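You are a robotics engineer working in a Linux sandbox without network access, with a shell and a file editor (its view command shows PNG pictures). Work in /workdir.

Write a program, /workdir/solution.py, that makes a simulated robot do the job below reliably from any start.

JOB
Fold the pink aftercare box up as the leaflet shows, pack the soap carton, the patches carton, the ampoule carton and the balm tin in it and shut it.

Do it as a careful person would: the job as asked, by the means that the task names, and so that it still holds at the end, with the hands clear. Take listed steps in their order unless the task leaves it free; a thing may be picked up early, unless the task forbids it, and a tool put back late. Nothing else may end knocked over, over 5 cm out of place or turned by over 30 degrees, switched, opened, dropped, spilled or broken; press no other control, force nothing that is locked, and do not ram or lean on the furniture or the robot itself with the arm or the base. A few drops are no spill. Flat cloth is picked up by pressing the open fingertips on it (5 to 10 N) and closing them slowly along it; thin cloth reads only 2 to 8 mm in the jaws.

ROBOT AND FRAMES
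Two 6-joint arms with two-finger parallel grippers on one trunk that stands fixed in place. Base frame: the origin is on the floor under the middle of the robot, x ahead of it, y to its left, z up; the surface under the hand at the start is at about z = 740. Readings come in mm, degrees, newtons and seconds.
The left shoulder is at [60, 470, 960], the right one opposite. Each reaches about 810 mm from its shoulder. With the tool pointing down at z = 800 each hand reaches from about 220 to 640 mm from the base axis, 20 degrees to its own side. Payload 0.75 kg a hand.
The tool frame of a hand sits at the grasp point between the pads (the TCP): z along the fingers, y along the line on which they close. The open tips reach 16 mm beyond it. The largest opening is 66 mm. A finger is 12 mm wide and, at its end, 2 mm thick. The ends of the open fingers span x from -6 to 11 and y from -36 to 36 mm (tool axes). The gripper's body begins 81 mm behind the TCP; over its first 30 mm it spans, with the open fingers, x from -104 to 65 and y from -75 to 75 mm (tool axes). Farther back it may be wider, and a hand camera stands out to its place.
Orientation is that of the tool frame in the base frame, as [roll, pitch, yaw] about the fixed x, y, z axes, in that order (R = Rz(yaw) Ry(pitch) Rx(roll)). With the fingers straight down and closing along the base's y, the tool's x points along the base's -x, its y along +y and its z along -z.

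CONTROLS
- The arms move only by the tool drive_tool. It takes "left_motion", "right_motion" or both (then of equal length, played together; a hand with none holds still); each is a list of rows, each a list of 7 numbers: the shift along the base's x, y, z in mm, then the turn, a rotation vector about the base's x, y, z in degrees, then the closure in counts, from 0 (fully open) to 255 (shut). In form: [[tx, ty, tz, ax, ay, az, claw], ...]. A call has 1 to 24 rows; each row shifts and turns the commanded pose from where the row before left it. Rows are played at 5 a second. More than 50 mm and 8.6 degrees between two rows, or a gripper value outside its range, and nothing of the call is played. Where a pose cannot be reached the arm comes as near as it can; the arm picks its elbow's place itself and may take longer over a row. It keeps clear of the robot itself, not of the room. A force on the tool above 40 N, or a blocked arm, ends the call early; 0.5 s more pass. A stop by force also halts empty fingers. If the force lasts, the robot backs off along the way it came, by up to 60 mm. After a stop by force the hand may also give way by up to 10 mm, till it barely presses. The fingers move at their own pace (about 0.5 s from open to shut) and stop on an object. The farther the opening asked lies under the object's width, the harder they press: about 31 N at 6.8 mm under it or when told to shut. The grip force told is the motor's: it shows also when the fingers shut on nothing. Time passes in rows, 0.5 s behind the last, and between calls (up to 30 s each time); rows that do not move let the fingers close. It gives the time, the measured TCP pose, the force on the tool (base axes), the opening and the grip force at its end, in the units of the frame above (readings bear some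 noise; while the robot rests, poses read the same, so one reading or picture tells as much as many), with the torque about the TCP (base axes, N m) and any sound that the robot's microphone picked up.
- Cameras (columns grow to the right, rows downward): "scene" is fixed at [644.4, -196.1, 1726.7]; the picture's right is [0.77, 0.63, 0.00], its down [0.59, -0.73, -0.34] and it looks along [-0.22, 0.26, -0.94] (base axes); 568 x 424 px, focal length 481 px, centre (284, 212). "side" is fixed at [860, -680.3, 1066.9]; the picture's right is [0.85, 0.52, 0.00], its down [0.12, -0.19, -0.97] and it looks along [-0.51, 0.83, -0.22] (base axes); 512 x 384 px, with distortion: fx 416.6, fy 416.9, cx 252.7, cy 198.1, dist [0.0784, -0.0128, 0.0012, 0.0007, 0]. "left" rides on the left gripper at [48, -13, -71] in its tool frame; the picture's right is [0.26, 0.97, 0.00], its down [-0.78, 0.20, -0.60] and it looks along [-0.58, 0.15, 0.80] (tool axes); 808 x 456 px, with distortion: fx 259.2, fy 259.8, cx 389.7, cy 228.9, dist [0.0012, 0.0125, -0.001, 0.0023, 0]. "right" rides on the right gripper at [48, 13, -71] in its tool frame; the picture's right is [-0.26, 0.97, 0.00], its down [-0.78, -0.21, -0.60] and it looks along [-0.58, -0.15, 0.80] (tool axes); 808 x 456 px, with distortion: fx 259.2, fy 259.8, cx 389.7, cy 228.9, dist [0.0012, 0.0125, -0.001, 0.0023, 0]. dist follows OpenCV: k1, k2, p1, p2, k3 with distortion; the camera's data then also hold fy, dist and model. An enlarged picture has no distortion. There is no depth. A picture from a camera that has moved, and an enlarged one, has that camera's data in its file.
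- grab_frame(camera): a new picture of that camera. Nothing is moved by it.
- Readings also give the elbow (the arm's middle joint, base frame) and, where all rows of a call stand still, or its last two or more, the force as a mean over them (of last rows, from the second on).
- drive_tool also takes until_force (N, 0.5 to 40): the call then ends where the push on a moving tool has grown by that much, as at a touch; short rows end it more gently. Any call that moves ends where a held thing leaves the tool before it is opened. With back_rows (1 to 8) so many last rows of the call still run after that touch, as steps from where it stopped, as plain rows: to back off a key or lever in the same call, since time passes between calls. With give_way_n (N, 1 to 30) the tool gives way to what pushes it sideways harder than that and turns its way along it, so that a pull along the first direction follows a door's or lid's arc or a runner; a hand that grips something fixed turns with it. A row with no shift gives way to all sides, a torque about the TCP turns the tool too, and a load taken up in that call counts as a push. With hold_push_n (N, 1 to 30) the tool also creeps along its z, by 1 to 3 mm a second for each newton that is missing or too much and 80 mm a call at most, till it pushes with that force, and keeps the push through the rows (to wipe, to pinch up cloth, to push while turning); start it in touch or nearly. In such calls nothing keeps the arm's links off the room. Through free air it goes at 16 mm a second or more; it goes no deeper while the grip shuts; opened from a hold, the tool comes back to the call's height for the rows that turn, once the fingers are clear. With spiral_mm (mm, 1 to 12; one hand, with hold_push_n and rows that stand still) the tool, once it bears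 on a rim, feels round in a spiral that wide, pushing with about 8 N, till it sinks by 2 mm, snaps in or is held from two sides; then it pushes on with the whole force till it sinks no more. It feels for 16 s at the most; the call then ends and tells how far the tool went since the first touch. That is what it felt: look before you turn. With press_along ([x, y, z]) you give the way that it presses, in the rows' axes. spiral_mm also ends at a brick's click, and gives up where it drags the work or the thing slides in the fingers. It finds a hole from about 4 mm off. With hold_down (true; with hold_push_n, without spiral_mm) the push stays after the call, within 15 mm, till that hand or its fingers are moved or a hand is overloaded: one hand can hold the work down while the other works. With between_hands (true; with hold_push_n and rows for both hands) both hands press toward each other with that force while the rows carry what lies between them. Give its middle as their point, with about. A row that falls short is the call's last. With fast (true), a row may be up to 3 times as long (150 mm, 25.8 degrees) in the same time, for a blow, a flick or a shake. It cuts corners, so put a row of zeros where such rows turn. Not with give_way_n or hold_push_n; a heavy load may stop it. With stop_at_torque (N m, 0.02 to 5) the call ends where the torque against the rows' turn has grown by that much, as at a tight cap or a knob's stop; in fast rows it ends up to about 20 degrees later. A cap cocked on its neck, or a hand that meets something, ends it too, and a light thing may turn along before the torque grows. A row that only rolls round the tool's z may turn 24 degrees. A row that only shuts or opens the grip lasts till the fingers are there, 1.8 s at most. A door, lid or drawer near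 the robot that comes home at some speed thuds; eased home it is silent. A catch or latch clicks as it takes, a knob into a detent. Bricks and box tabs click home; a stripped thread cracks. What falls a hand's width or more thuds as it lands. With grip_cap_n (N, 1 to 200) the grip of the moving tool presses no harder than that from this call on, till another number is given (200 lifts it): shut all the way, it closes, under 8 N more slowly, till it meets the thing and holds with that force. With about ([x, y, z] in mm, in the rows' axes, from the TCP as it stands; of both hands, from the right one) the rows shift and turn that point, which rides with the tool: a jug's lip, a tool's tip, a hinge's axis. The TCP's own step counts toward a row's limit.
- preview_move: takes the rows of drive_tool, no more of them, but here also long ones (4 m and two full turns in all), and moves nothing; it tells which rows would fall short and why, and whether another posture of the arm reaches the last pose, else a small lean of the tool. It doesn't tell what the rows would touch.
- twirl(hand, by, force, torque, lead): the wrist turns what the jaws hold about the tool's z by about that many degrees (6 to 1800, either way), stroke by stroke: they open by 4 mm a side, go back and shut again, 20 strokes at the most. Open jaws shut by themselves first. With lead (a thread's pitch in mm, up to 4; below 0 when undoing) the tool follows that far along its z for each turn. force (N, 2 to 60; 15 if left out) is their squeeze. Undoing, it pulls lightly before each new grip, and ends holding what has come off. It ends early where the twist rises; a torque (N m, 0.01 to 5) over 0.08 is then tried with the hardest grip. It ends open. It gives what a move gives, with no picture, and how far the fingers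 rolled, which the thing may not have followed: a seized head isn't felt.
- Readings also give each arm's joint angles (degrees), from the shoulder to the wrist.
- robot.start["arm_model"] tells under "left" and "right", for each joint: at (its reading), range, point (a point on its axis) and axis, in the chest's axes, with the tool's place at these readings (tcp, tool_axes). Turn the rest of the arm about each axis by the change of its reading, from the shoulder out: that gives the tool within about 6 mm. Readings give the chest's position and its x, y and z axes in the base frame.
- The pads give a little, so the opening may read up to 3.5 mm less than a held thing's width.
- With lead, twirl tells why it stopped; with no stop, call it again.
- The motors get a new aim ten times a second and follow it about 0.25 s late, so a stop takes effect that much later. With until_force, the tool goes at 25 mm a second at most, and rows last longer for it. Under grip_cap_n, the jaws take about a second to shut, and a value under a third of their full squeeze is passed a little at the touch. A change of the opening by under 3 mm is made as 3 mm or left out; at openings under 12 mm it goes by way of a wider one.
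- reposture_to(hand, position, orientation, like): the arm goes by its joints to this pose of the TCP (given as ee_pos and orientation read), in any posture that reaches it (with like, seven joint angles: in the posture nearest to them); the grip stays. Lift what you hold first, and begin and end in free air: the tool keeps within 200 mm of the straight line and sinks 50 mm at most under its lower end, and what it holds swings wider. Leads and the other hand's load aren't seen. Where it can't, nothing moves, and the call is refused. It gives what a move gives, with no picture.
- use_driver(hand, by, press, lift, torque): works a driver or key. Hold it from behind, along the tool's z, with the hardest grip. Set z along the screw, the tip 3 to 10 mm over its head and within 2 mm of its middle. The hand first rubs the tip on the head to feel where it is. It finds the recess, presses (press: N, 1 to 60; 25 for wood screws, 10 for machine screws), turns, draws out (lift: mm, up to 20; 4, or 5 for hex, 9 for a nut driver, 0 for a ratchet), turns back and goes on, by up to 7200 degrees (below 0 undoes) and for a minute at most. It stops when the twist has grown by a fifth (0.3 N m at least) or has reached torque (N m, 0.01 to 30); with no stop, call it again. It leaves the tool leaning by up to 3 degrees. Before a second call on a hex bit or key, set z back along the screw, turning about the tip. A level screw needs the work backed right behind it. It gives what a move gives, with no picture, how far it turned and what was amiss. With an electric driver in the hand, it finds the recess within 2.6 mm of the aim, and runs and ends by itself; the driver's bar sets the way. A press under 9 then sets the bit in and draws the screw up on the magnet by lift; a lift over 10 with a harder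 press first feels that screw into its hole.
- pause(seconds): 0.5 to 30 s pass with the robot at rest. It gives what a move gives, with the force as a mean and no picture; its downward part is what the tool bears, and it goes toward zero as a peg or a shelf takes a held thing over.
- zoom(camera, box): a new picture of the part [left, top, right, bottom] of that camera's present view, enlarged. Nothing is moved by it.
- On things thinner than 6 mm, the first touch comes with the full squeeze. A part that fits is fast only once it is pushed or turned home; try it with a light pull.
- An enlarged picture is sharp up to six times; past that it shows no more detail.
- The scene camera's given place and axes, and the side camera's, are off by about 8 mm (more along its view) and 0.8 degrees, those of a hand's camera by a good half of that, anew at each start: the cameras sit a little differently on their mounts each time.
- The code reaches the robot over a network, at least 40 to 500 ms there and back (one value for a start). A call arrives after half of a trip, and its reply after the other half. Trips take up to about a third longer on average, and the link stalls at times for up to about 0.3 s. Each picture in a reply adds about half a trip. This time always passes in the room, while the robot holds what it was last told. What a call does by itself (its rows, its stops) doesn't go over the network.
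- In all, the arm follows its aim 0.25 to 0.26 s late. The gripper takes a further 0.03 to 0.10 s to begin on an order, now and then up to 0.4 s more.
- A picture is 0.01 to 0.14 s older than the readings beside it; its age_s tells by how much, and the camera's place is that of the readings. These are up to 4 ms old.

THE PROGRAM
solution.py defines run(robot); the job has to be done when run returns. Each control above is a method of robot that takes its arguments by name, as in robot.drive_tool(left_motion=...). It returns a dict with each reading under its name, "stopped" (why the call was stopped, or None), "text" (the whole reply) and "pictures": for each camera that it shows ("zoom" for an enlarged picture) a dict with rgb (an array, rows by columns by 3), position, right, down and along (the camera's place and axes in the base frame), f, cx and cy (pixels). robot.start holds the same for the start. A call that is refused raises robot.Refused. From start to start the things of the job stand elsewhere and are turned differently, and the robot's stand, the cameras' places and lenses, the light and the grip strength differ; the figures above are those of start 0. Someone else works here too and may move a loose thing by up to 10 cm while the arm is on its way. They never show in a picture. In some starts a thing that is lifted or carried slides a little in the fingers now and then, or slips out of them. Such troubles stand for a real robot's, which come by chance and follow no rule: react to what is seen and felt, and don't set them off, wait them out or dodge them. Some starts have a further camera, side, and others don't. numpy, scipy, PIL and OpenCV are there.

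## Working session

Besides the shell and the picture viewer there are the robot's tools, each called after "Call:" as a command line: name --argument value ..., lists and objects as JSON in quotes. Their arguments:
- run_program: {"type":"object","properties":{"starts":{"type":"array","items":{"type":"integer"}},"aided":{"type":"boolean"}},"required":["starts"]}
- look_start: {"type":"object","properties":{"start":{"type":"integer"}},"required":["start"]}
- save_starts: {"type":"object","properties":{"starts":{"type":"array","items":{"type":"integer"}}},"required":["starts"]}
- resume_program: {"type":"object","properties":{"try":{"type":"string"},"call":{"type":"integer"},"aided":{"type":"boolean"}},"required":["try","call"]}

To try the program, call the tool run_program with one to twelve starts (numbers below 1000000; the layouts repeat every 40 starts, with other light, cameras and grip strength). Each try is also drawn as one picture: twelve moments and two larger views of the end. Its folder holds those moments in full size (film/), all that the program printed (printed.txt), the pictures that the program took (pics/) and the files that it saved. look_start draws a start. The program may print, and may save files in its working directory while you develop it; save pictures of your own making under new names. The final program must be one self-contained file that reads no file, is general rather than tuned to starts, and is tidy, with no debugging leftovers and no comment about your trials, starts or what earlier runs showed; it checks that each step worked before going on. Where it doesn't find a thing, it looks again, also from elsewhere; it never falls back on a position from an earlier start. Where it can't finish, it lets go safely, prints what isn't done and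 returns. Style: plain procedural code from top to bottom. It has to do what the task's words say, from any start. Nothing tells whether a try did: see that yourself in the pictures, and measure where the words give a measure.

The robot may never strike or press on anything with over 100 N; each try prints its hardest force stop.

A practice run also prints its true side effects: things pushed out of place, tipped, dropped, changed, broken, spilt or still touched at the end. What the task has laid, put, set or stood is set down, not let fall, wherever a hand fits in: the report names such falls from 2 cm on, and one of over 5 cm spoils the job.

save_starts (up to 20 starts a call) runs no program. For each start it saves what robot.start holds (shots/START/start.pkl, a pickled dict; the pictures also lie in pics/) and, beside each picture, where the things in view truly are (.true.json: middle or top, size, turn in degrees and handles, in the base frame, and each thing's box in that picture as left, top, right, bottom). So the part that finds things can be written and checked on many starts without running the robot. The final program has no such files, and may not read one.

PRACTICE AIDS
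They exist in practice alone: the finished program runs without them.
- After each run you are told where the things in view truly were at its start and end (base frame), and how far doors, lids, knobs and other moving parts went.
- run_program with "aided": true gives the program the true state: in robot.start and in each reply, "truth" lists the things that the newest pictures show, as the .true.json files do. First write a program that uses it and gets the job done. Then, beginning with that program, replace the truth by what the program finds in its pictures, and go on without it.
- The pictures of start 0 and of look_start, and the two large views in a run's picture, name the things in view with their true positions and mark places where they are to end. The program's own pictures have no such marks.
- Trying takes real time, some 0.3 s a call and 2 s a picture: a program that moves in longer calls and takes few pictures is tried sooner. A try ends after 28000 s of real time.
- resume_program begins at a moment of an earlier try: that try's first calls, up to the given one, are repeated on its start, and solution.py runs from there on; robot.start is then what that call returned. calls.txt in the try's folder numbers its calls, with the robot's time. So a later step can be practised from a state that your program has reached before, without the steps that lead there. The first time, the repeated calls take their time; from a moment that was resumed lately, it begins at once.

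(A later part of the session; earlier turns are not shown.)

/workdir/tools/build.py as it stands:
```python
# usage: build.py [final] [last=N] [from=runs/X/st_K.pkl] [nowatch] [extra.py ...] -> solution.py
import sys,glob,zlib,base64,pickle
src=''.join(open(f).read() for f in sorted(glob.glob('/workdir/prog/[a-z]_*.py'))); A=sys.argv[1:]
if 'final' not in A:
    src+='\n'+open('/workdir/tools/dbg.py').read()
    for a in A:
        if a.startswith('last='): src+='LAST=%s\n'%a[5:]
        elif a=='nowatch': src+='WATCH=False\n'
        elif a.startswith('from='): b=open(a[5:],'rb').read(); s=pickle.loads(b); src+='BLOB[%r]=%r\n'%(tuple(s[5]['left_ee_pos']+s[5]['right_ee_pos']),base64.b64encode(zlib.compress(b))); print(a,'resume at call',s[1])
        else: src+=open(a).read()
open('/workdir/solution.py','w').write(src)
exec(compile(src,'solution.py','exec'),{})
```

```bash
cd /workdir && wc prog/*.py && python tools/build.py && wc solution.py
```

```text
   271   1378  10028 prog/a_geometry.py
   209   1570  11291 prog/b_vision.py
   291   1701  13523 prog/c_motion.py
   211   1401  10115 prog/d_looking.py
   244   1641  11980 prog/e_flat.py
   266   1575  11473 prog/f_front.py
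   132    681   5076 prog/g_back.py
   159   1337   9187 prog/h_items.py
   240   1409  10608 prog/i_pack.py
   128    790   5867 prog/j_shut.py
    71    256   2429 prog/z_run.py
  2222  13739 101577 total
  2323  14233 109445 solution.py
```

```bash
cd /workdir && cat prog/z_run.py prog/j_shut.py
```

```text
# ---------------------------------------------------------------- the job

TRIES = 6
STEPS = [('find the blank', calibrate),
         ('fold the left side up', fold_left_side),
         ('fold the right side up', fold_right_side),
         ('fold the front ears in', fold_front_ears),
         ('crease the inner wall', crease_front),
         ('roll the front wall in', fold_front),
         ('fold the back ears in', fold_back_ears),
         ('crease the wings', fold_wings),
         ('crease the flap', fold_flap),
         ('fold the back wall up', raise_back),
         ('find the items', find_items),
         *[(f'pack the {name}', partial(pack, name)) for name in ITEMS],
         ('shut the lid', shut_lid)]


def ease_off():
    """Takes the load off both hands, and puts a held item back where it was taken."""
    go(40, **{hand: [arms[hand]['aim']] * 3 for hand in HANDS})
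    name = arms['right']['holds']
    if name:
        rise('right', 90)
        travel('right', grip_pose(name, state['items'][name], 80))
        set_down(state['items'][name])


def withdraw(hand):
    here = arms[hand]['aim']
    here = here._replace(width=min(OPEN, here.width + 20))
    if here.p[2] < TABLE + 200:
        go(40, **{hand: [here] * 5 + [here._replace(p=here.p - 55 * here.R[:, 2])]})
    rise(hand, 150)
    park(hand)


def let_go():
    """Takes the hands clear of the box, the upper one first."""
    hands = sorted(HANDS, key=lambda hand: -reading(hand, 'ee_pos')[2])
    for move in (ease_off, partial(withdraw, hands[0]), partial(withdraw, hands[1])):
        for hand in HANDS:
            take_stock(hand)
        with suppress(Trouble, state['robot'].Refused):
            move()


def attempt(name, step):
    """Does one step; after trouble it lets go, finds the box anew and tries again."""
    for tries in range(TRIES):
        try:
            if tries and state['calibrated']:
                park('right')
                find_box('left', state['guesses'])
                park('left')
            step()
            return True
        except (Trouble, state['robot'].Refused) as trouble:
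            print(f'Could not {name}: {trouble}')
            let_go()
    return False


def run(robot):
    start_up(robot)
    for number, (name, step) in enumerate(STEPS):
        if not attempt(name, step):
            print('Not done:', '; '.join(name for name, _ in STEPS[number:]))
            return


# ---------------------------------------------------------------- shutting the lid

SHUTTING_PLACE = (350, 55, -42)
AJAR = 148.0   # the sum of the back wall's and the lid's angles at which the right hand takes over


def corner_pose(wall, total, r, width, push=0, off=(0, 0, 0)):
    """The left hand's front finger lies on the lid, r from its crease, and its rear one behind the back wall."""
    tilt = np.interp(total, (50, 100, AJAR), (40, 46, 48))
    out = 2.5 + max(0, (123 - r) * np.tan(np.radians(115 - tilt - total))) * (total < 100)
    return pose(lid_point(wall, total, r, out) + off, lean(0, -tilt), (-1, 0, 0), width, -1, push * slope(total + 90))


def backing_pose(r, push=0, off=(0, 0, 0)):
    """The left hand's front finger keeps the lid ajar, and its rear one pushes on the back wall with this force."""
    tip = lid_point(90, AJAR, r, 2.5)
    return pose(tip + off, lean(0, -48), (-1, 0, 0), (68.5 - tip[1]) / cosd(48), -1, (0, -push, -100 / r))


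def backstop_pose(y, z=38, push=0):
    return pose((0, y, z), lean(-35, 40), (0, -1, 0), 24, push=(0, push, 0))


def front_view():
    return pose((0, -120, 130), lean(0, 30), (0, -1, 0), OPEN)


def tuck_pose(total, flap, push=0, off=(0, 0, 0)):
    """The right hand's near fingertip lies on the flap, and its far one on the lid or just over it."""
    inward = slope(total + flap + 90)
    tip = lid_point(90, total, 123.2) + 22 * slope(total + flap) - 1.2 * inward
    return pose(tip + off, lean(0, max(3, total - 149)), (-1, 0, 0), 44, -1, push * inward)


def press_pose(total, push=0, up=0, width=OPEN):
    """The right hand's far fingertip lies on the lid, and its near one is in front of it."""
    return pose(lid_point(90, total, 82, 1.2) + up * UP, lean(0, 3), (-1, 0, 0), width, 1, -push * UP)


def swing_lid_over():
    """The right hand keeps the box from sliding while the left stands the back wall up and bends the lid over."""
    wall, start = lid_angles()
    lid = start - wall
    # once the lid's crease is soft, the push has to come close to it, or the wings land on the back ears
    soft = lid > 20
    rising = [(now, total, np.interp(total, (80, 100), (85, 10 if soft else 44)),
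               12 if soft else np.interp(total, (60, 90), (46, OPEN)))
              for now, total in np.linspace((wall, start), (90, 90 + max(lid, 10)), 7)]
    bending = [] if soft else [(90, total, 44, OPEN, 7) for total in (115, 130)]
    rise('left', 220)
    travel('left', corner_pose(*rising[0], off=(0, 32, 150)))
    travel('right', backstop_pose(-90, 110))
    go(right=backstop_pose(-88))
    go(30, right=backstop_pose(-73))
    go(left=[corner_pose(*rising[0], off=off) for off in ((0, 32, 5), 8 * slope(start - 90))])
    go(50, cap=30, left=[corner_pose(*stage, np.interp(stage[0], (wall, 90), (1, 2.5 + soft))) for stage in rising])
    go(40, left=[corner_pose(*stage) for stage in bending] + [backing_pose(44, 4)] * 2, right=backstop_pose(-73, push=4 if soft else 6))
    if off_aim('left')[2] > 9:
        raise Trouble('the lid meets resistance')
    wait(3)
    go(30, left=[backing_pose(44, 0.5)] * 3, right=backstop_pose(-73, push=1))
    go(right=[backstop_pose(-100, 45), backstop_pose(-125, 80), front_view()])
    state['angles'].update({'back wall': 90, 'lid': AJAR - 90})
    if not look('right', [{'lid': lid} for lid in range(42, 75, 4)] + LID_STAGES) or lid_angles()[1] < 134:
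        raise Trouble('the lid has slipped from under the left hand')


def tuck_flap():
    """The right hand bends the flap, guides it in behind the front wall and presses the lid home.

    The left hand keeps the box from sliding away, from where it now touches the back wall.
    """
    start, flap = lid_angles()[1], state['angles']['flap']
    behind = np.array([0, tip_now('left', 1)[1] - 70.5, 0])
    go(right=[tuck_pose(start, flap, off=off) for off in ((0, -20, 45), (0, 2, 25), (0, 0, 5))])
    for share in (0.33, 0.67, 1):
        go(40, cap=30, right=tuck_pose(start, flap + share * (102 - flap), 6.5 * share),
           left=backing_pose(44 - 24 * share, 5 * share, behind))
    for deeper in (0, 5, 10):
        go(25, right=[tuck_pose(max(start, total), now, 7, (0, deeper, 0))
                      for total, now in ((150, 110), (155, 115), (159, 115), (163, 113), (167, 108), (167, 108))])
        if off_aim('right')[2] < 7:
            break
    else:
        raise Trouble('the flap lands on the front wall')
    go(40, right=[press_pose(173, 3, width=50), press_pose(177, 3), press_pose(182, 7)], left=backing_pose(20, 2, behind + 3 * UP))
    wait(4)
    go(30, right=[press_pose(180), press_pose(180, up=20)], left=backing_pose(44, off=(0, 30, 20)))
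    go(right=press_pose(180, up=90), left=backing_pose(44, off=(0, 60, 130)))
    state['angles'].update(SHUT_LID)


def settle_front():
    """The right hand presses the doubled front wall down once more, now that the flap leans on it."""
    def at(y, height, press=0):
        return pose((0, y, height), lean(0, -8), (0, -1, 0), push=-press * UP)

    state['angles'].update(SHUT_LID)
    approach('right', front_view)
    travel('right', at(-61, 100))
    aim = land_on_ridge('right', at, -61)
    go(25, right=at(aim, 54, 25))
    wait(4)
    go(60, right=[at(aim, 56), at(aim, 110)])
    park('right')


def shut_lid():
    for _ in range(3):
        park('left')
        shift_box(*SHUTTING_PLACE, 15)
        approach('right', front_view, around('flap', 20))
        park('right')
        look_at_lid(still=True)
        if lid_angles()[1] < 130:
            swing_lid_over()
            tuck_flap()
            park('right')
            look_at_lid()
        if lid_angles()[1] > 172:
            park('left')
            settle_front()
            look_at_lid()
        if lid_angles()[1] > 172:
            return park('left')
    raise Trouble('the lid does not stay shut')
```

Call:
run_program --starts '[71,72,73,74,75,76,77,78,79,80,81,82]' --aided true

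```text
start 71: the program ran to its end; ended at 2321 s after 1100 calls; force stops 0; side effects: none; picture: runs/094_start71/film.png
truly, at the start (base frame, mm): pink aftercare box middle [321.0, 135.0, 741.0], turned -56.0 degrees; soap carton middle [476.0, -71.0, 758.0], turned -56.0 degrees; pink aftercare box inside top [322.0, 136.0, 743.0], turned -56.0 degrees; patches carton middle [623.0, -93.0, 757.0], turned -56.0 degrees; ampoule carton middle [567.0, -10.0, 757.0], turned -56.0 degrees; balm tin middle [531.0, -154.0, 757.0], turned -56.0 degrees; pink aftercare box back wall middle [397.0, 187.0, 741.0], turned to -0.0 degrees (shut 90.0, open 0.0); pink aftercare box right front ear middle [307.0, -9.0, 741.0], turned to -0.0 degrees (shut 90.0, open 0.0); aftercare board middle [549.0, -82.0, 744.0], turned -56.0 degrees; pink aftercare box left back ear middle [334.0, 279.0, 741.0], turned to 0.0 degrees (shut 90.0, open 0.0); pink aftercare box lid middle [469.0, 236.0, 741.0], turned to -0.0 degrees (shut 90.0, open 0.0); pink aftercare box left side middle [258.0, 228.0, 741.0], turned to -0.0 degrees (shut 90.0, open 0.0); pink aftercare box left lid wing middle [415.0, 321.0, 741.0], turned to 0.0 degrees (shut 90.0, open 0.0); pink aftercare box right side middle [383.0, 42.0, 741.0], turned to -0.0 degrees (shut 90.0, open 0.0); pink aftercare box right back ear middle [459.0, 94.0, 741.0], turned to 0.0 degrees (shut 90.0, open 0.0); pink aftercare box right lid wing middle [528.0, 154.0, 741.0], turned to 0.0 degrees (shut 90.0, open 0.0)
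truly, at the end (base frame, mm): pink aftercare box middle [338.0, 32.0, 741.0], turned -46.0 degrees; soap carton middle [339.0, 84.0, 753.0], turned -46.0 degrees; pink aftercare box inside top [339.0, 34.0, 743.0], turned -46.0 degrees; patches carton middle [395.0, 29.0, 752.0], turned -47.0 degrees; ampoule carton middle [357.0, -7.0, 752.0], turned -44.0 degrees; balm tin middle [303.0, 42.0, 752.0], turned -46.0 degrees; pink aftercare box left lid wing middle [336.0, 145.0, 846.0], turned to 90.2 degrees (shut 90.0, open 0.0); pink aftercare box lid flap middle [392.0, 85.0, 915.0], turned to 59.0 degrees (shut 90.0, open 0.0); pink aftercare box lid middle [407.0, 99.0, 843.0], turned to 40.0 degrees (shut 90.0, open 0.0); pink aftercare box left back ear middle [344.0, 120.0, 768.0], turned to 86.3 degrees (shut 90.0, open 0.0); pink aftercare box left side middle [277.0, 95.0, 767.0], turned to 88.7 degrees (shut 90.0, open 0.0); pink aftercare box back wall middle [397.0, 90.0, 762.0], turned to 52.0 degrees (shut 90.0, open 0.0); pink aftercare box right lid wing middle [450.0, 28.0, 846.0], turned to 90.9 degrees (shut 90.0, open 0.0); pink aftercare box right front ear middle [333.0, -53.0, 768.0], turned to 89.6 degrees (shut 90.0, open 0.0); pink aftercare box wall top middle [293.0, -12.0, 793.0], turned to 75.1 degrees (shut 90.0, open 0.0); pink aftercare box right back ear middle [425.0, 36.0, 768.0], turned to 86.3 degrees (shut 90.0, open 0.0)
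truly, parts that move: pink aftercare box back wall turns from 90 (shut) to 0 (open) degrees: -0 at the start, -3.4 to 90.5 on the way, 52 at the end; pink aftercare box right front ear turns from 90 (shut) to 0 (open) degrees: -0 at the start, -15.9 to 135.7 on the way, 89.6 at the end; pink aftercare box left back ear turns from 90 (shut) to 0 (open) degrees: 0 at the start, -9.4 to 146 on the way, 86.3 at the end; pink aftercare box lid turns from 90 (shut) to 0 (open) degrees: -0 at the start, -1.8 to 71.3 on the way, 40 at the end; pink aftercare box left side turns from 90 (shut) to 0 (open) degrees: -0 at the start, -0 to 139.1 on the way, 88.7 at the end; pink aftercare box left lid wing turns from 90 (shut) to 0 (open) degrees: 0 at the start, 0 to 153.3 on the way, 90.2 at the end; pink aftercare box right side turns from 90 (shut) to 0 (open) degrees: -0 at the start, -0 to 141.9 on the way, 88.7 at the end; pink aftercare box right back ear turns from 90 (shut) to 0 (open) degrees: 0 at the start, -15.9 to 143.4 on the way, 86.3 at the end
Could not shut the lid: the flap lands on the front wall
Could not shut the lid: the flap lands on the front wall
Could not shut the lid: the flap lands on the front wall
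Could not shut the lid: the flap lands on the front wall
Could not shut the lid: the flap lands on the front wall
Could not shut the lid: the flap lands on the front wall

start 72: the program ran to its end; ended at 1770 s after 888 calls; force stops 0; side effects: none; picture: runs/094_start72/film.png
truly, at the start (base frame, mm): pink aftercare box middle [302.0, 120.0, 741.0], turned -35.0 degrees; soap carton middle [458.0, -67.0, 758.0], turned -51.0 degrees; pink aftercare box inside top [303.0, 122.0, 743.0], turned -35.0 degrees; patches carton middle [606.0, -76.0, 757.0], turned -51.0 degrees; ampoule carton middle [544.0, 2.0, 757.0], turned -51.0 degrees; balm tin middle [520.0, -144.0, 757.0], turned -51.0 degrees; pink aftercare box right front ear middle [342.0, -19.0, 741.0], turned to -0.0 degrees (shut 90.0, open 0.0); aftercare board middle [532.0, -71.0, 744.0], turned -51.0 degrees; pink aftercare box right side middle [395.0, 57.0, 741.0], turned to -0.0 degrees (shut 90.0, open 0.0); pink aftercare box inner wall middle [218.0, -3.0, 741.0], turned to -0.0 degrees (shut 90.0, open 0.0); pink aftercare box wall top middle [234.0, 21.0, 741.0], turned to -0.0 degrees (shut 90.0, open 0.0); pink aftercare box front wall middle [250.0, 44.0, 741.0], turned to -0.0 degrees (shut 90.0, open 0.0); pink aftercare box back wall middle [355.0, 196.0, 741.0], turned to -0.0 degrees (shut 90.0, open 0.0); pink aftercare box left side middle [210.0, 184.0, 741.0], turned to -0.0 degrees (shut 90.0, open 0.0); pink aftercare box left back ear middle [262.0, 259.0, 741.0], turned to 0.0 degrees (shut 90.0, open 0.0); pink aftercare box right back ear middle [447.0, 132.0, 741.0], turned to 0.0 degrees (shut 90.0, open 0.0)
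truly, at the end (base frame, mm): pink aftercare box middle [339.0, 50.0, 741.0], turned -42.0 degrees; soap carton middle [335.0, 94.0, 753.0], turned -43.0 degrees; pink aftercare box inside top [340.0, 51.0, 743.0], turned -42.0 degrees; patches carton middle [390.0, 42.0, 752.0], turned -43.0 degrees; ampoule carton middle [355.0, 6.0, 752.0], turned -42.0 degrees; balm tin middle [298.0, 54.0, 752.0], turned -49.0 degrees; pink aftercare box left back ear middle [338.0, 136.0, 767.0], turned to 89.4 degrees (shut 90.0, open 0.0); pink aftercare box left lid wing middle [281.0, 109.0, 773.0], turned to 88.9 degrees (shut 90.0, open 0.0); pink aftercare box left side middle [275.0, 108.0, 767.0], turned to 89.6 degrees (shut 90.0, open 0.0); pink aftercare box back wall middle [384.0, 100.0, 767.0], turned to 87.6 degrees (shut 90.0, open 0.0); pink aftercare box lid middle [343.0, 55.0, 792.0], turned to 93.2 degrees (shut 90.0, open 0.0); pink aftercare box right back ear middle [424.0, 58.0, 767.0], turned to 89.4 degrees (shut 90.0, open 0.0); pink aftercare box left front ear middle [254.0, 42.0, 767.0], turned to 89.6 degrees (shut 90.0, open 0.0); pink aftercare box right front ear middle [338.0, -36.0, 767.0], turned to 89.6 degrees (shut 90.0, open 0.0); pink aftercare box wall top middle [296.0, 3.0, 792.0], turned to 93.5 degrees (shut 90.0, open 0.0); pink aftercare box lid flap middle [301.0, 9.0, 770.0], turned to 85.3 degrees (shut 90.0, open 0.0)
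truly, parts that move: pink aftercare box right front ear turns from 90 (shut) to 0 (open) degrees: -0 at the start, -14.1 to 134.9 on the way, 89.6 at the end; pink aftercare box right side turns from 90 (shut) to 0 (open) degrees: -0 at the start, -0 to 141.4 on the way, 89.6 at the end; pink aftercare box inner wall turns from 90 (shut) to 0 (open) degrees: -0 at the start, -0 to 123.6 on the way, 86.9 at the end; pink aftercare box wall top turns from 90 (shut) to 0 (open) degrees: -0 at the start, -0.8 to 93.5 on the way, 93.5 at the end; pink aftercare box front wall turns from 90 (shut) to 0 (open) degrees: -0 at the start, -0.3 to 90.6 on the way, 89.5 at the end; pink aftercare box back wall turns from 90 (shut) to 0 (open) degrees: -0 at the start, -3.2 to 90.5 on the way, 87.6 at the end; pink aftercare box left side turns from 90 (shut) to 0 (open) degrees: -0 at the start, -0 to 141.5 on the way, 89.6 at the end; pink aftercare box left back ear turns from 90 (shut) to 0 (open) degrees: 0 at the start, -14.5 to 147.4 on the way, 89.4 at the end

start 73: the program ran to its end; ended at 476 s after 242 calls; force stops 0; side effects: none; picture: runs/094_start73/film.png
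truly, at the start (base frame, mm): pink aftercare box middle [294.0, 146.0, 741.0], turned -65.0 degrees; soap carton middle [485.0, -70.0, 758.0], turned -45.0 degrees; pink aftercare box inside top [295.0, 147.0, 743.0], turned -65.0 degrees; patches carton middle [633.0, -64.0, 757.0], turned -45.0 degrees; ampoule carton middle [563.0, 8.0, 757.0], turned -45.0 degrees; balm tin middle [555.0, -141.0, 757.0], turned -45.0 degrees; pink aftercare box back wall middle [377.0, 186.0, 741.0], turned to -0.0 degrees (shut 90.0, open 0.0); pink aftercare box right side middle [341.0, 45.0, 741.0], turned to -0.0 degrees (shut 90.0, open 0.0); pink aftercare box right back ear middle [424.0, 84.0, 741.0], turned to 0.0 degrees (shut 90.0, open 0.0); pink aftercare box front wall middle [210.0, 107.0, 741.0], turned to -0.0 degrees (shut 90.0, open 0.0); pink aftercare box left side middle [246.0, 248.0, 741.0], turned to -0.0 degrees (shut 90.0, open 0.0); pink aftercare box wall top middle [184.0, 95.0, 741.0], turned to -0.0 degrees (shut 90.0, open 0.0); pink aftercare box left back ear middle [329.0, 287.0, 741.0], turned to 0.0 degrees (shut 90.0, open 0.0); pink aftercare box right front ear middle [258.0, 6.0, 741.0], turned to -0.0 degrees (shut 90.0, open 0.0); pink aftercare box lid middle [456.0, 223.0, 741.0], turned to -0.0 degrees (shut 90.0, open 0.0); pink aftercare box inner wall middle [158.0, 83.0, 741.0], turned to -0.0 degrees (shut 90.0, open 0.0)
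truly, at the end (base frame, mm): pink aftercare box middle [294.0, 146.0, 741.0], turned -65.0 degrees; soap carton middle [485.0, -70.0, 758.0], turned -45.0 degrees; pink aftercare box inside top [295.0, 147.0, 743.0], turned -65.0 degrees; patches carton middle [633.0, -64.0, 757.0], turned -45.0 degrees; ampoule carton middle [563.0, 8.0, 757.0], turned -45.0 degrees; balm tin middle [555.0, -141.0, 757.0], turned -45.0 degrees; pink aftercare box left back ear middle [329.0, 287.0, 741.0], turned to 0.0 degrees (shut 90.0, open 0.0); pink aftercare box left side middle [246.0, 248.0, 741.0], turned to -0.0 degrees (shut 90.0, open 0.0); pink aftercare box left lid wing middle [416.0, 315.0, 741.0], turned to 0.0 degrees (shut 90.0, open 0.0); pink aftercare box back wall middle [377.0, 186.0, 741.0], turned to -0.0 degrees (shut 90.0, open 0.0); pink aftercare box lid middle [456.0, 223.0, 741.0], turned to -0.0 degrees (shut 90.0, open 0.0); pink aftercare box left front ear middle [162.0, 208.0, 741.0], turned to -0.0 degrees (shut 90.0, open 0.0); pink aftercare box lid flap middle [530.0, 258.0, 741.0], turned to 0.0 degrees (shut 90.0, open 0.0); pink aftercare box front wall middle [210.0, 107.0, 741.0], turned to -0.0 degrees (shut 90.0, open 0.0); pink aftercare box right back ear middle [424.0, 84.0, 741.0], turned to 0.0 degrees (shut 90.0, open 0.0); pink aftercare box right lid wing middle [501.0, 132.0, 741.0], turned to 0.0 degrees (shut 90.0, open 0.0)
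truly, parts that move: pink aftercare box back wall turns from 90 (shut) to 0 (open) degrees: -0 at the start, -0 to -0 on the way, -0 at the end; pink aftercare box right side turns from 90 (shut) to 0 (open) degrees: -0 at the start, -0 to -0 on the way, -0 at the end; pink aftercare box right back ear turns from 90 (shut) to 0 (open) degrees: 0 at the start, 0 to 0 on the way, 0 at the end; pink aftercare box front wall turns from 90 (shut) to 0 (open) degrees: -0 at the start, -0 to -0 on the way, -0 at the end; pink aftercare box left side turns from 90 (shut) to 0 (open) degrees: -0 at the start, -0 to -0 on the way, -0 at the end; pink aftercare box wall top turns from 90 (shut) to 0 (open) degrees: -0 at the start, -0 to -0 on the way, -0 at the end; pink aftercare box left back ear turns from 90 (shut) to 0 (open) degrees: 0 at the start, 0 to 0 on the way, 0 at the end; pink aftercare box right front ear turns from 90 (shut) to 0 (open) degrees: -0 at the start, -0 to -0 on the way, -0 at the end
Could not find the blank: the right camera does not find the blank
Could not find the blank: the right camera does not find the blank
Could not find the blank: the right camera does not find the blank
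Could not find the blank: the right camera does not find the blank
Could not find the blank: the right camera does not find the blank
Could not find the blank: the right camera does not find the blank

start 74: the program ran to its end; ended at 1452 s after 611 calls; force stops 0; side effects: care box is still touched; care box back is still touched; picture: runs/094_start74/film.png
truly, at the start (base frame, mm): pink aftercare box middle [301.0, 154.0, 741.0], turned -35.0 degrees; soap carton middle [433.0, -81.0, 758.0], turned -53.0 degrees; pink aftercare box inside top [302.0, 155.0, 743.0], turned -35.0 degrees; patches carton middle [581.0, -96.0, 757.0], turned -53.0 degrees; ampoule carton middle [522.0, -16.0, 757.0], turned -53.0 degrees; balm tin middle [493.0, -162.0, 757.0], turned -53.0 degrees; pink aftercare box right side middle [394.0, 90.0, 741.0], turned to -0.0 degrees (shut 90.0, open 0.0); pink aftercare box front wall middle [249.0, 78.0, 741.0], turned to -0.0 degrees (shut 90.0, open 0.0); pink aftercare box right front ear middle [341.0, 14.0, 741.0], turned to -0.0 degrees (shut 90.0, open 0.0); pink aftercare box back wall middle [353.0, 230.0, 741.0], turned to -0.0 degrees (shut 90.0, open 0.0); pink aftercare box wall top middle [233.0, 54.0, 741.0], turned to -0.0 degrees (shut 90.0, open 0.0); pink aftercare box right back ear middle [445.0, 166.0, 741.0], turned to 0.0 degrees (shut 90.0, open 0.0); pink aftercare box inner wall middle [216.0, 31.0, 741.0], turned to -0.0 degrees (shut 90.0, open 0.0); pink aftercare box left side middle [209.0, 217.0, 741.0], turned to -0.0 degrees (shut 90.0, open 0.0); pink aftercare box left front ear middle [156.0, 141.0, 741.0], turned to -0.0 degrees (shut 90.0, open 0.0); pink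 aftercare box left back ear middle [261.0, 293.0, 741.0], turned to 0.0 degrees (shut 90.0, open 0.0)
truly, at the end (base frame, mm): pink aftercare box middle [97.0, 211.0, 835.0], turned -107.0 degrees; soap carton middle [433.0, -81.0, 758.0], turned -53.0 degrees; pink aftercare box inside top [98.0, 210.0, 836.0], turned -107.0 degrees; patches carton middle [581.0, -96.0, 757.0], turned -53.0 degrees; ampoule carton middle [522.0, -16.0, 757.0], turned -53.0 degrees; balm tin middle [493.0, -162.0, 757.0], turned -53.0 degrees; pink aftercare box left lid wing middle [300.0, 253.0, 837.0], turned to 21.9 degrees (shut 90.0, open 0.0); pink aftercare box left back ear middle [176.0, 248.0, 861.0], turned to 85.7 degrees (shut 90.0, open 0.0); pink aftercare box lid middle [268.0, 159.0, 831.0], turned to -1.4 degrees (shut 90.0, open 0.0); pink aftercare box lid flap middle [347.0, 135.0, 828.0], turned to 0.7 degrees (shut 90.0, open 0.0); pink aftercare box back wall middle [185.0, 184.0, 834.0], turned to -1.1 degrees (shut 90.0, open 0.0); pink aftercare box left side middle [122.0, 294.0, 860.0], turned to 88.9 degrees (shut 90.0, open 0.0); pink aftercare box right lid wing middle [249.0, 80.0, 850.0], turned to 92.4 degrees (shut 90.0, open 0.0); pink aftercare box right back ear middle [143.0, 136.0, 861.0], turned to 85.4 degrees (shut 90.0, open 0.0); pink aftercare box left front ear middle [53.0, 284.0, 861.0], turned to 89.6 degrees (shut 90.0, open 0.0); pink aftercare box wall top middle [36.0, 229.0, 886.0], turned to 83.9 degrees (shut 90.0, open 0.0)
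truly, parts that move: pink aftercare box right side turns from 90 (shut) to 0 (open) degrees: -0 at the start, -0 to 137.2 on the way, 88.9 at the end; pink aftercare box front wall turns from 90 (shut) to 0 (open) degrees: -0 at the start, -0.1 to 90.8 on the way, 89.5 at the end; pink aftercare box right front ear turns from 90 (shut) to 0 (open) degrees: -0 at the start, -5.3 to 134.5 on the way, 89.6 at the end; pink aftercare box back wall turns from 90 (shut) to 0 (open) degrees: -0 at the start, -6.5 to 0.3 on the way, -1.1 at the end; pink aftercare box wall top turns from 90 (shut) to 0 (open) degrees: -0 at the start, -0.4 to 88.1 on the way, 83.9 at the end; pink aftercare box right back ear turns from 90 (shut) to 0 (open) degrees: 0 at the start, -5.3 to 146.3 on the way, 85.4 at the end; pink aftercare box inner wall turns from 90 (shut) to 0 (open) degrees: -0 at the start, -0 to 124.3 on the way, 95.2 at the end; pink aftercare box left side turns from 90 (shut) to 0 (open) degrees: -0 at the start, -0 to 142.1 on the way, 88.9 at the end
Could not crease the wings: the box is not to be seen from near
Could not crease the wings: the box is not to be seen
Could not crease the wings: the box is not to be seen
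Could not crease the wings: the box is not to be seen
Could not crease the wings: the box is not to be seen
Could not crease the wings: the box is not to be seen

start 75: the program ran to its end; ended at 2560 s after 1097 calls; force stops 0; side effects: none; picture: runs/094_start75/film.png
truly, at the start (base frame, mm): pink aftercare box middle [353.0, 86.0, 741.0], turned -52.0 degrees; soap carton middle [457.0, -83.0, 758.0], turned -50.0 degrees; pink aftercare box inside top [355.0, 87.0, 743.0], turned -52.0 degrees; patches carton middle [605.0, -88.0, 757.0], turned -50.0 degrees; ampoule carton middle [541.0, -12.0, 757.0], turned -50.0 degrees; balm tin middle [521.0, -159.0, 757.0], turned -50.0 degrees; pink aftercare box left side middle [284.0, 174.0, 741.0], turned to -0.0 degrees (shut 90.0, open 0.0); pink aftercare box back wall middle [426.0, 143.0, 741.0], turned to -0.0 degrees (shut 90.0, open 0.0); pink aftercare box left back ear middle [356.0, 230.0, 741.0], turned to 0.0 degrees (shut 90.0, open 0.0); pink aftercare box front wall middle [281.0, 29.0, 741.0], turned to -0.0 degrees (shut 90.0, open 0.0); pink aftercare box left front ear middle [211.0, 116.0, 741.0], turned to -0.0 degrees (shut 90.0, open 0.0); pink aftercare box wall top middle [258.0, 11.0, 741.0], turned to -0.0 degrees (shut 90.0, open 0.0); pink aftercare box right side middle [423.0, -2.0, 741.0], turned to -0.0 degrees (shut 90.0, open 0.0); pink aftercare box inner wall middle [236.0, -7.0, 741.0], turned to -0.0 degrees (shut 90.0, open 0.0); pink aftercare box lid middle [494.0, 197.0, 741.0], turned to -0.0 degrees (shut 90.0, open 0.0); pink aftercare box right back ear middle [495.0, 55.0, 741.0], turned to 0.0 degrees (shut 90.0, open 0.0)
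truly, at the end (base frame, mm): pink aftercare box middle [328.0, 36.0, 741.0], turned -41.0 degrees; soap carton middle [329.0, 88.0, 753.0], turned -40.0 degrees; pink aftercare box inside top [329.0, 37.0, 743.0], turned -41.0 degrees; patches carton middle [386.0, 37.0, 752.0], turned -42.0 degrees; ampoule carton middle [353.0, 1.0, 752.0], turned -40.0 degrees; balm tin middle [296.0, 48.0, 752.0], turned -44.0 degrees; pink aftercare box left lid wing middle [320.0, 152.0, 846.0], turned to 87.9 degrees (shut 90.0, open 0.0); pink aftercare box lid flap middle [383.0, 98.0, 912.0], turned to 68.9 degrees (shut 90.0, open 0.0); pink aftercare box lid middle [395.0, 112.0, 842.0], turned to 38.3 degrees (shut 90.0, open 0.0); pink aftercare box left back ear middle [327.0, 123.0, 768.0], turned to 87.0 degrees (shut 90.0, open 0.0); pink aftercare box left side middle [263.0, 94.0, 767.0], turned to 88.6 degrees (shut 90.0, open 0.0); pink aftercare box back wall middle [383.0, 98.0, 761.0], turned to 50.2 degrees (shut 90.0, open 0.0); pink aftercare box right lid wing middle [444.0, 43.0, 846.0], turned to 90.0 degrees (shut 90.0, open 0.0); pink aftercare box right front ear middle [329.0, -50.0, 768.0], turned to 89.6 degrees (shut 90.0, open 0.0); pink aftercare box wall top middle [286.0, -12.0, 793.0], turned to 74.3 degrees (shut 90.0, open 0.0); pink aftercare box right back ear middle [415.0, 46.0, 768.0], turned to 86.0 degrees (shut 90.0, open 0.0)
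truly, parts that move: pink aftercare box left side turns from 90 (shut) to 0 (open) degrees: -0 at the start, -0 to 138.8 on the way, 88.6 at the end; pink aftercare box back wall turns from 90 (shut) to 0 (open) degrees: -0 at the start, -2.9 to 90.5 on the way, 50.2 at the end; pink aftercare box left back ear turns from 90 (shut) to 0 (open) degrees: 0 at the start, -8.7 to 147.8 on the way, 87 at the end; pink aftercare box front wall turns from 90 (shut) to 0 (open) degrees: -0 at the start, -0.1 to 92.1 on the way, 89.7 at the end; pink aftercare box left front ear turns from 90 (shut) to 0 (open) degrees: -0 at the start, -8.7 to 134.8 on the way, 89.6 at the end; pink aftercare box wall top turns from 90 (shut) to 0 (open) degrees: -0 at the start, -0.4 to 83.5 on the way, 74.3 at the end; pink aftercare box right side turns from 90 (shut) to 0 (open) degrees: -0 at the start, -0 to 141.5 on the way, 88.6 at the end; pink aftercare box inner wall turns from 90 (shut) to 0 (open) degrees: -0 at the start, -0.1 to 122.7 on the way, 104.6 at the end
Could not shut the lid: the flap lands on the front wall
Could not shut the lid: the flap lands on the front wall
Could not shut the lid: the flap lands on the front wall
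Could not shut the lid: the flap lands on the front wall
Could not shut the lid: the flap lands on the front wall
Could not shut the lid: the box is not to be seen from near

start 76: the program ran to its end; ended at 2251 s after 1125 calls; force stops 0; side effects: none; picture: runs/094_start76/film.png
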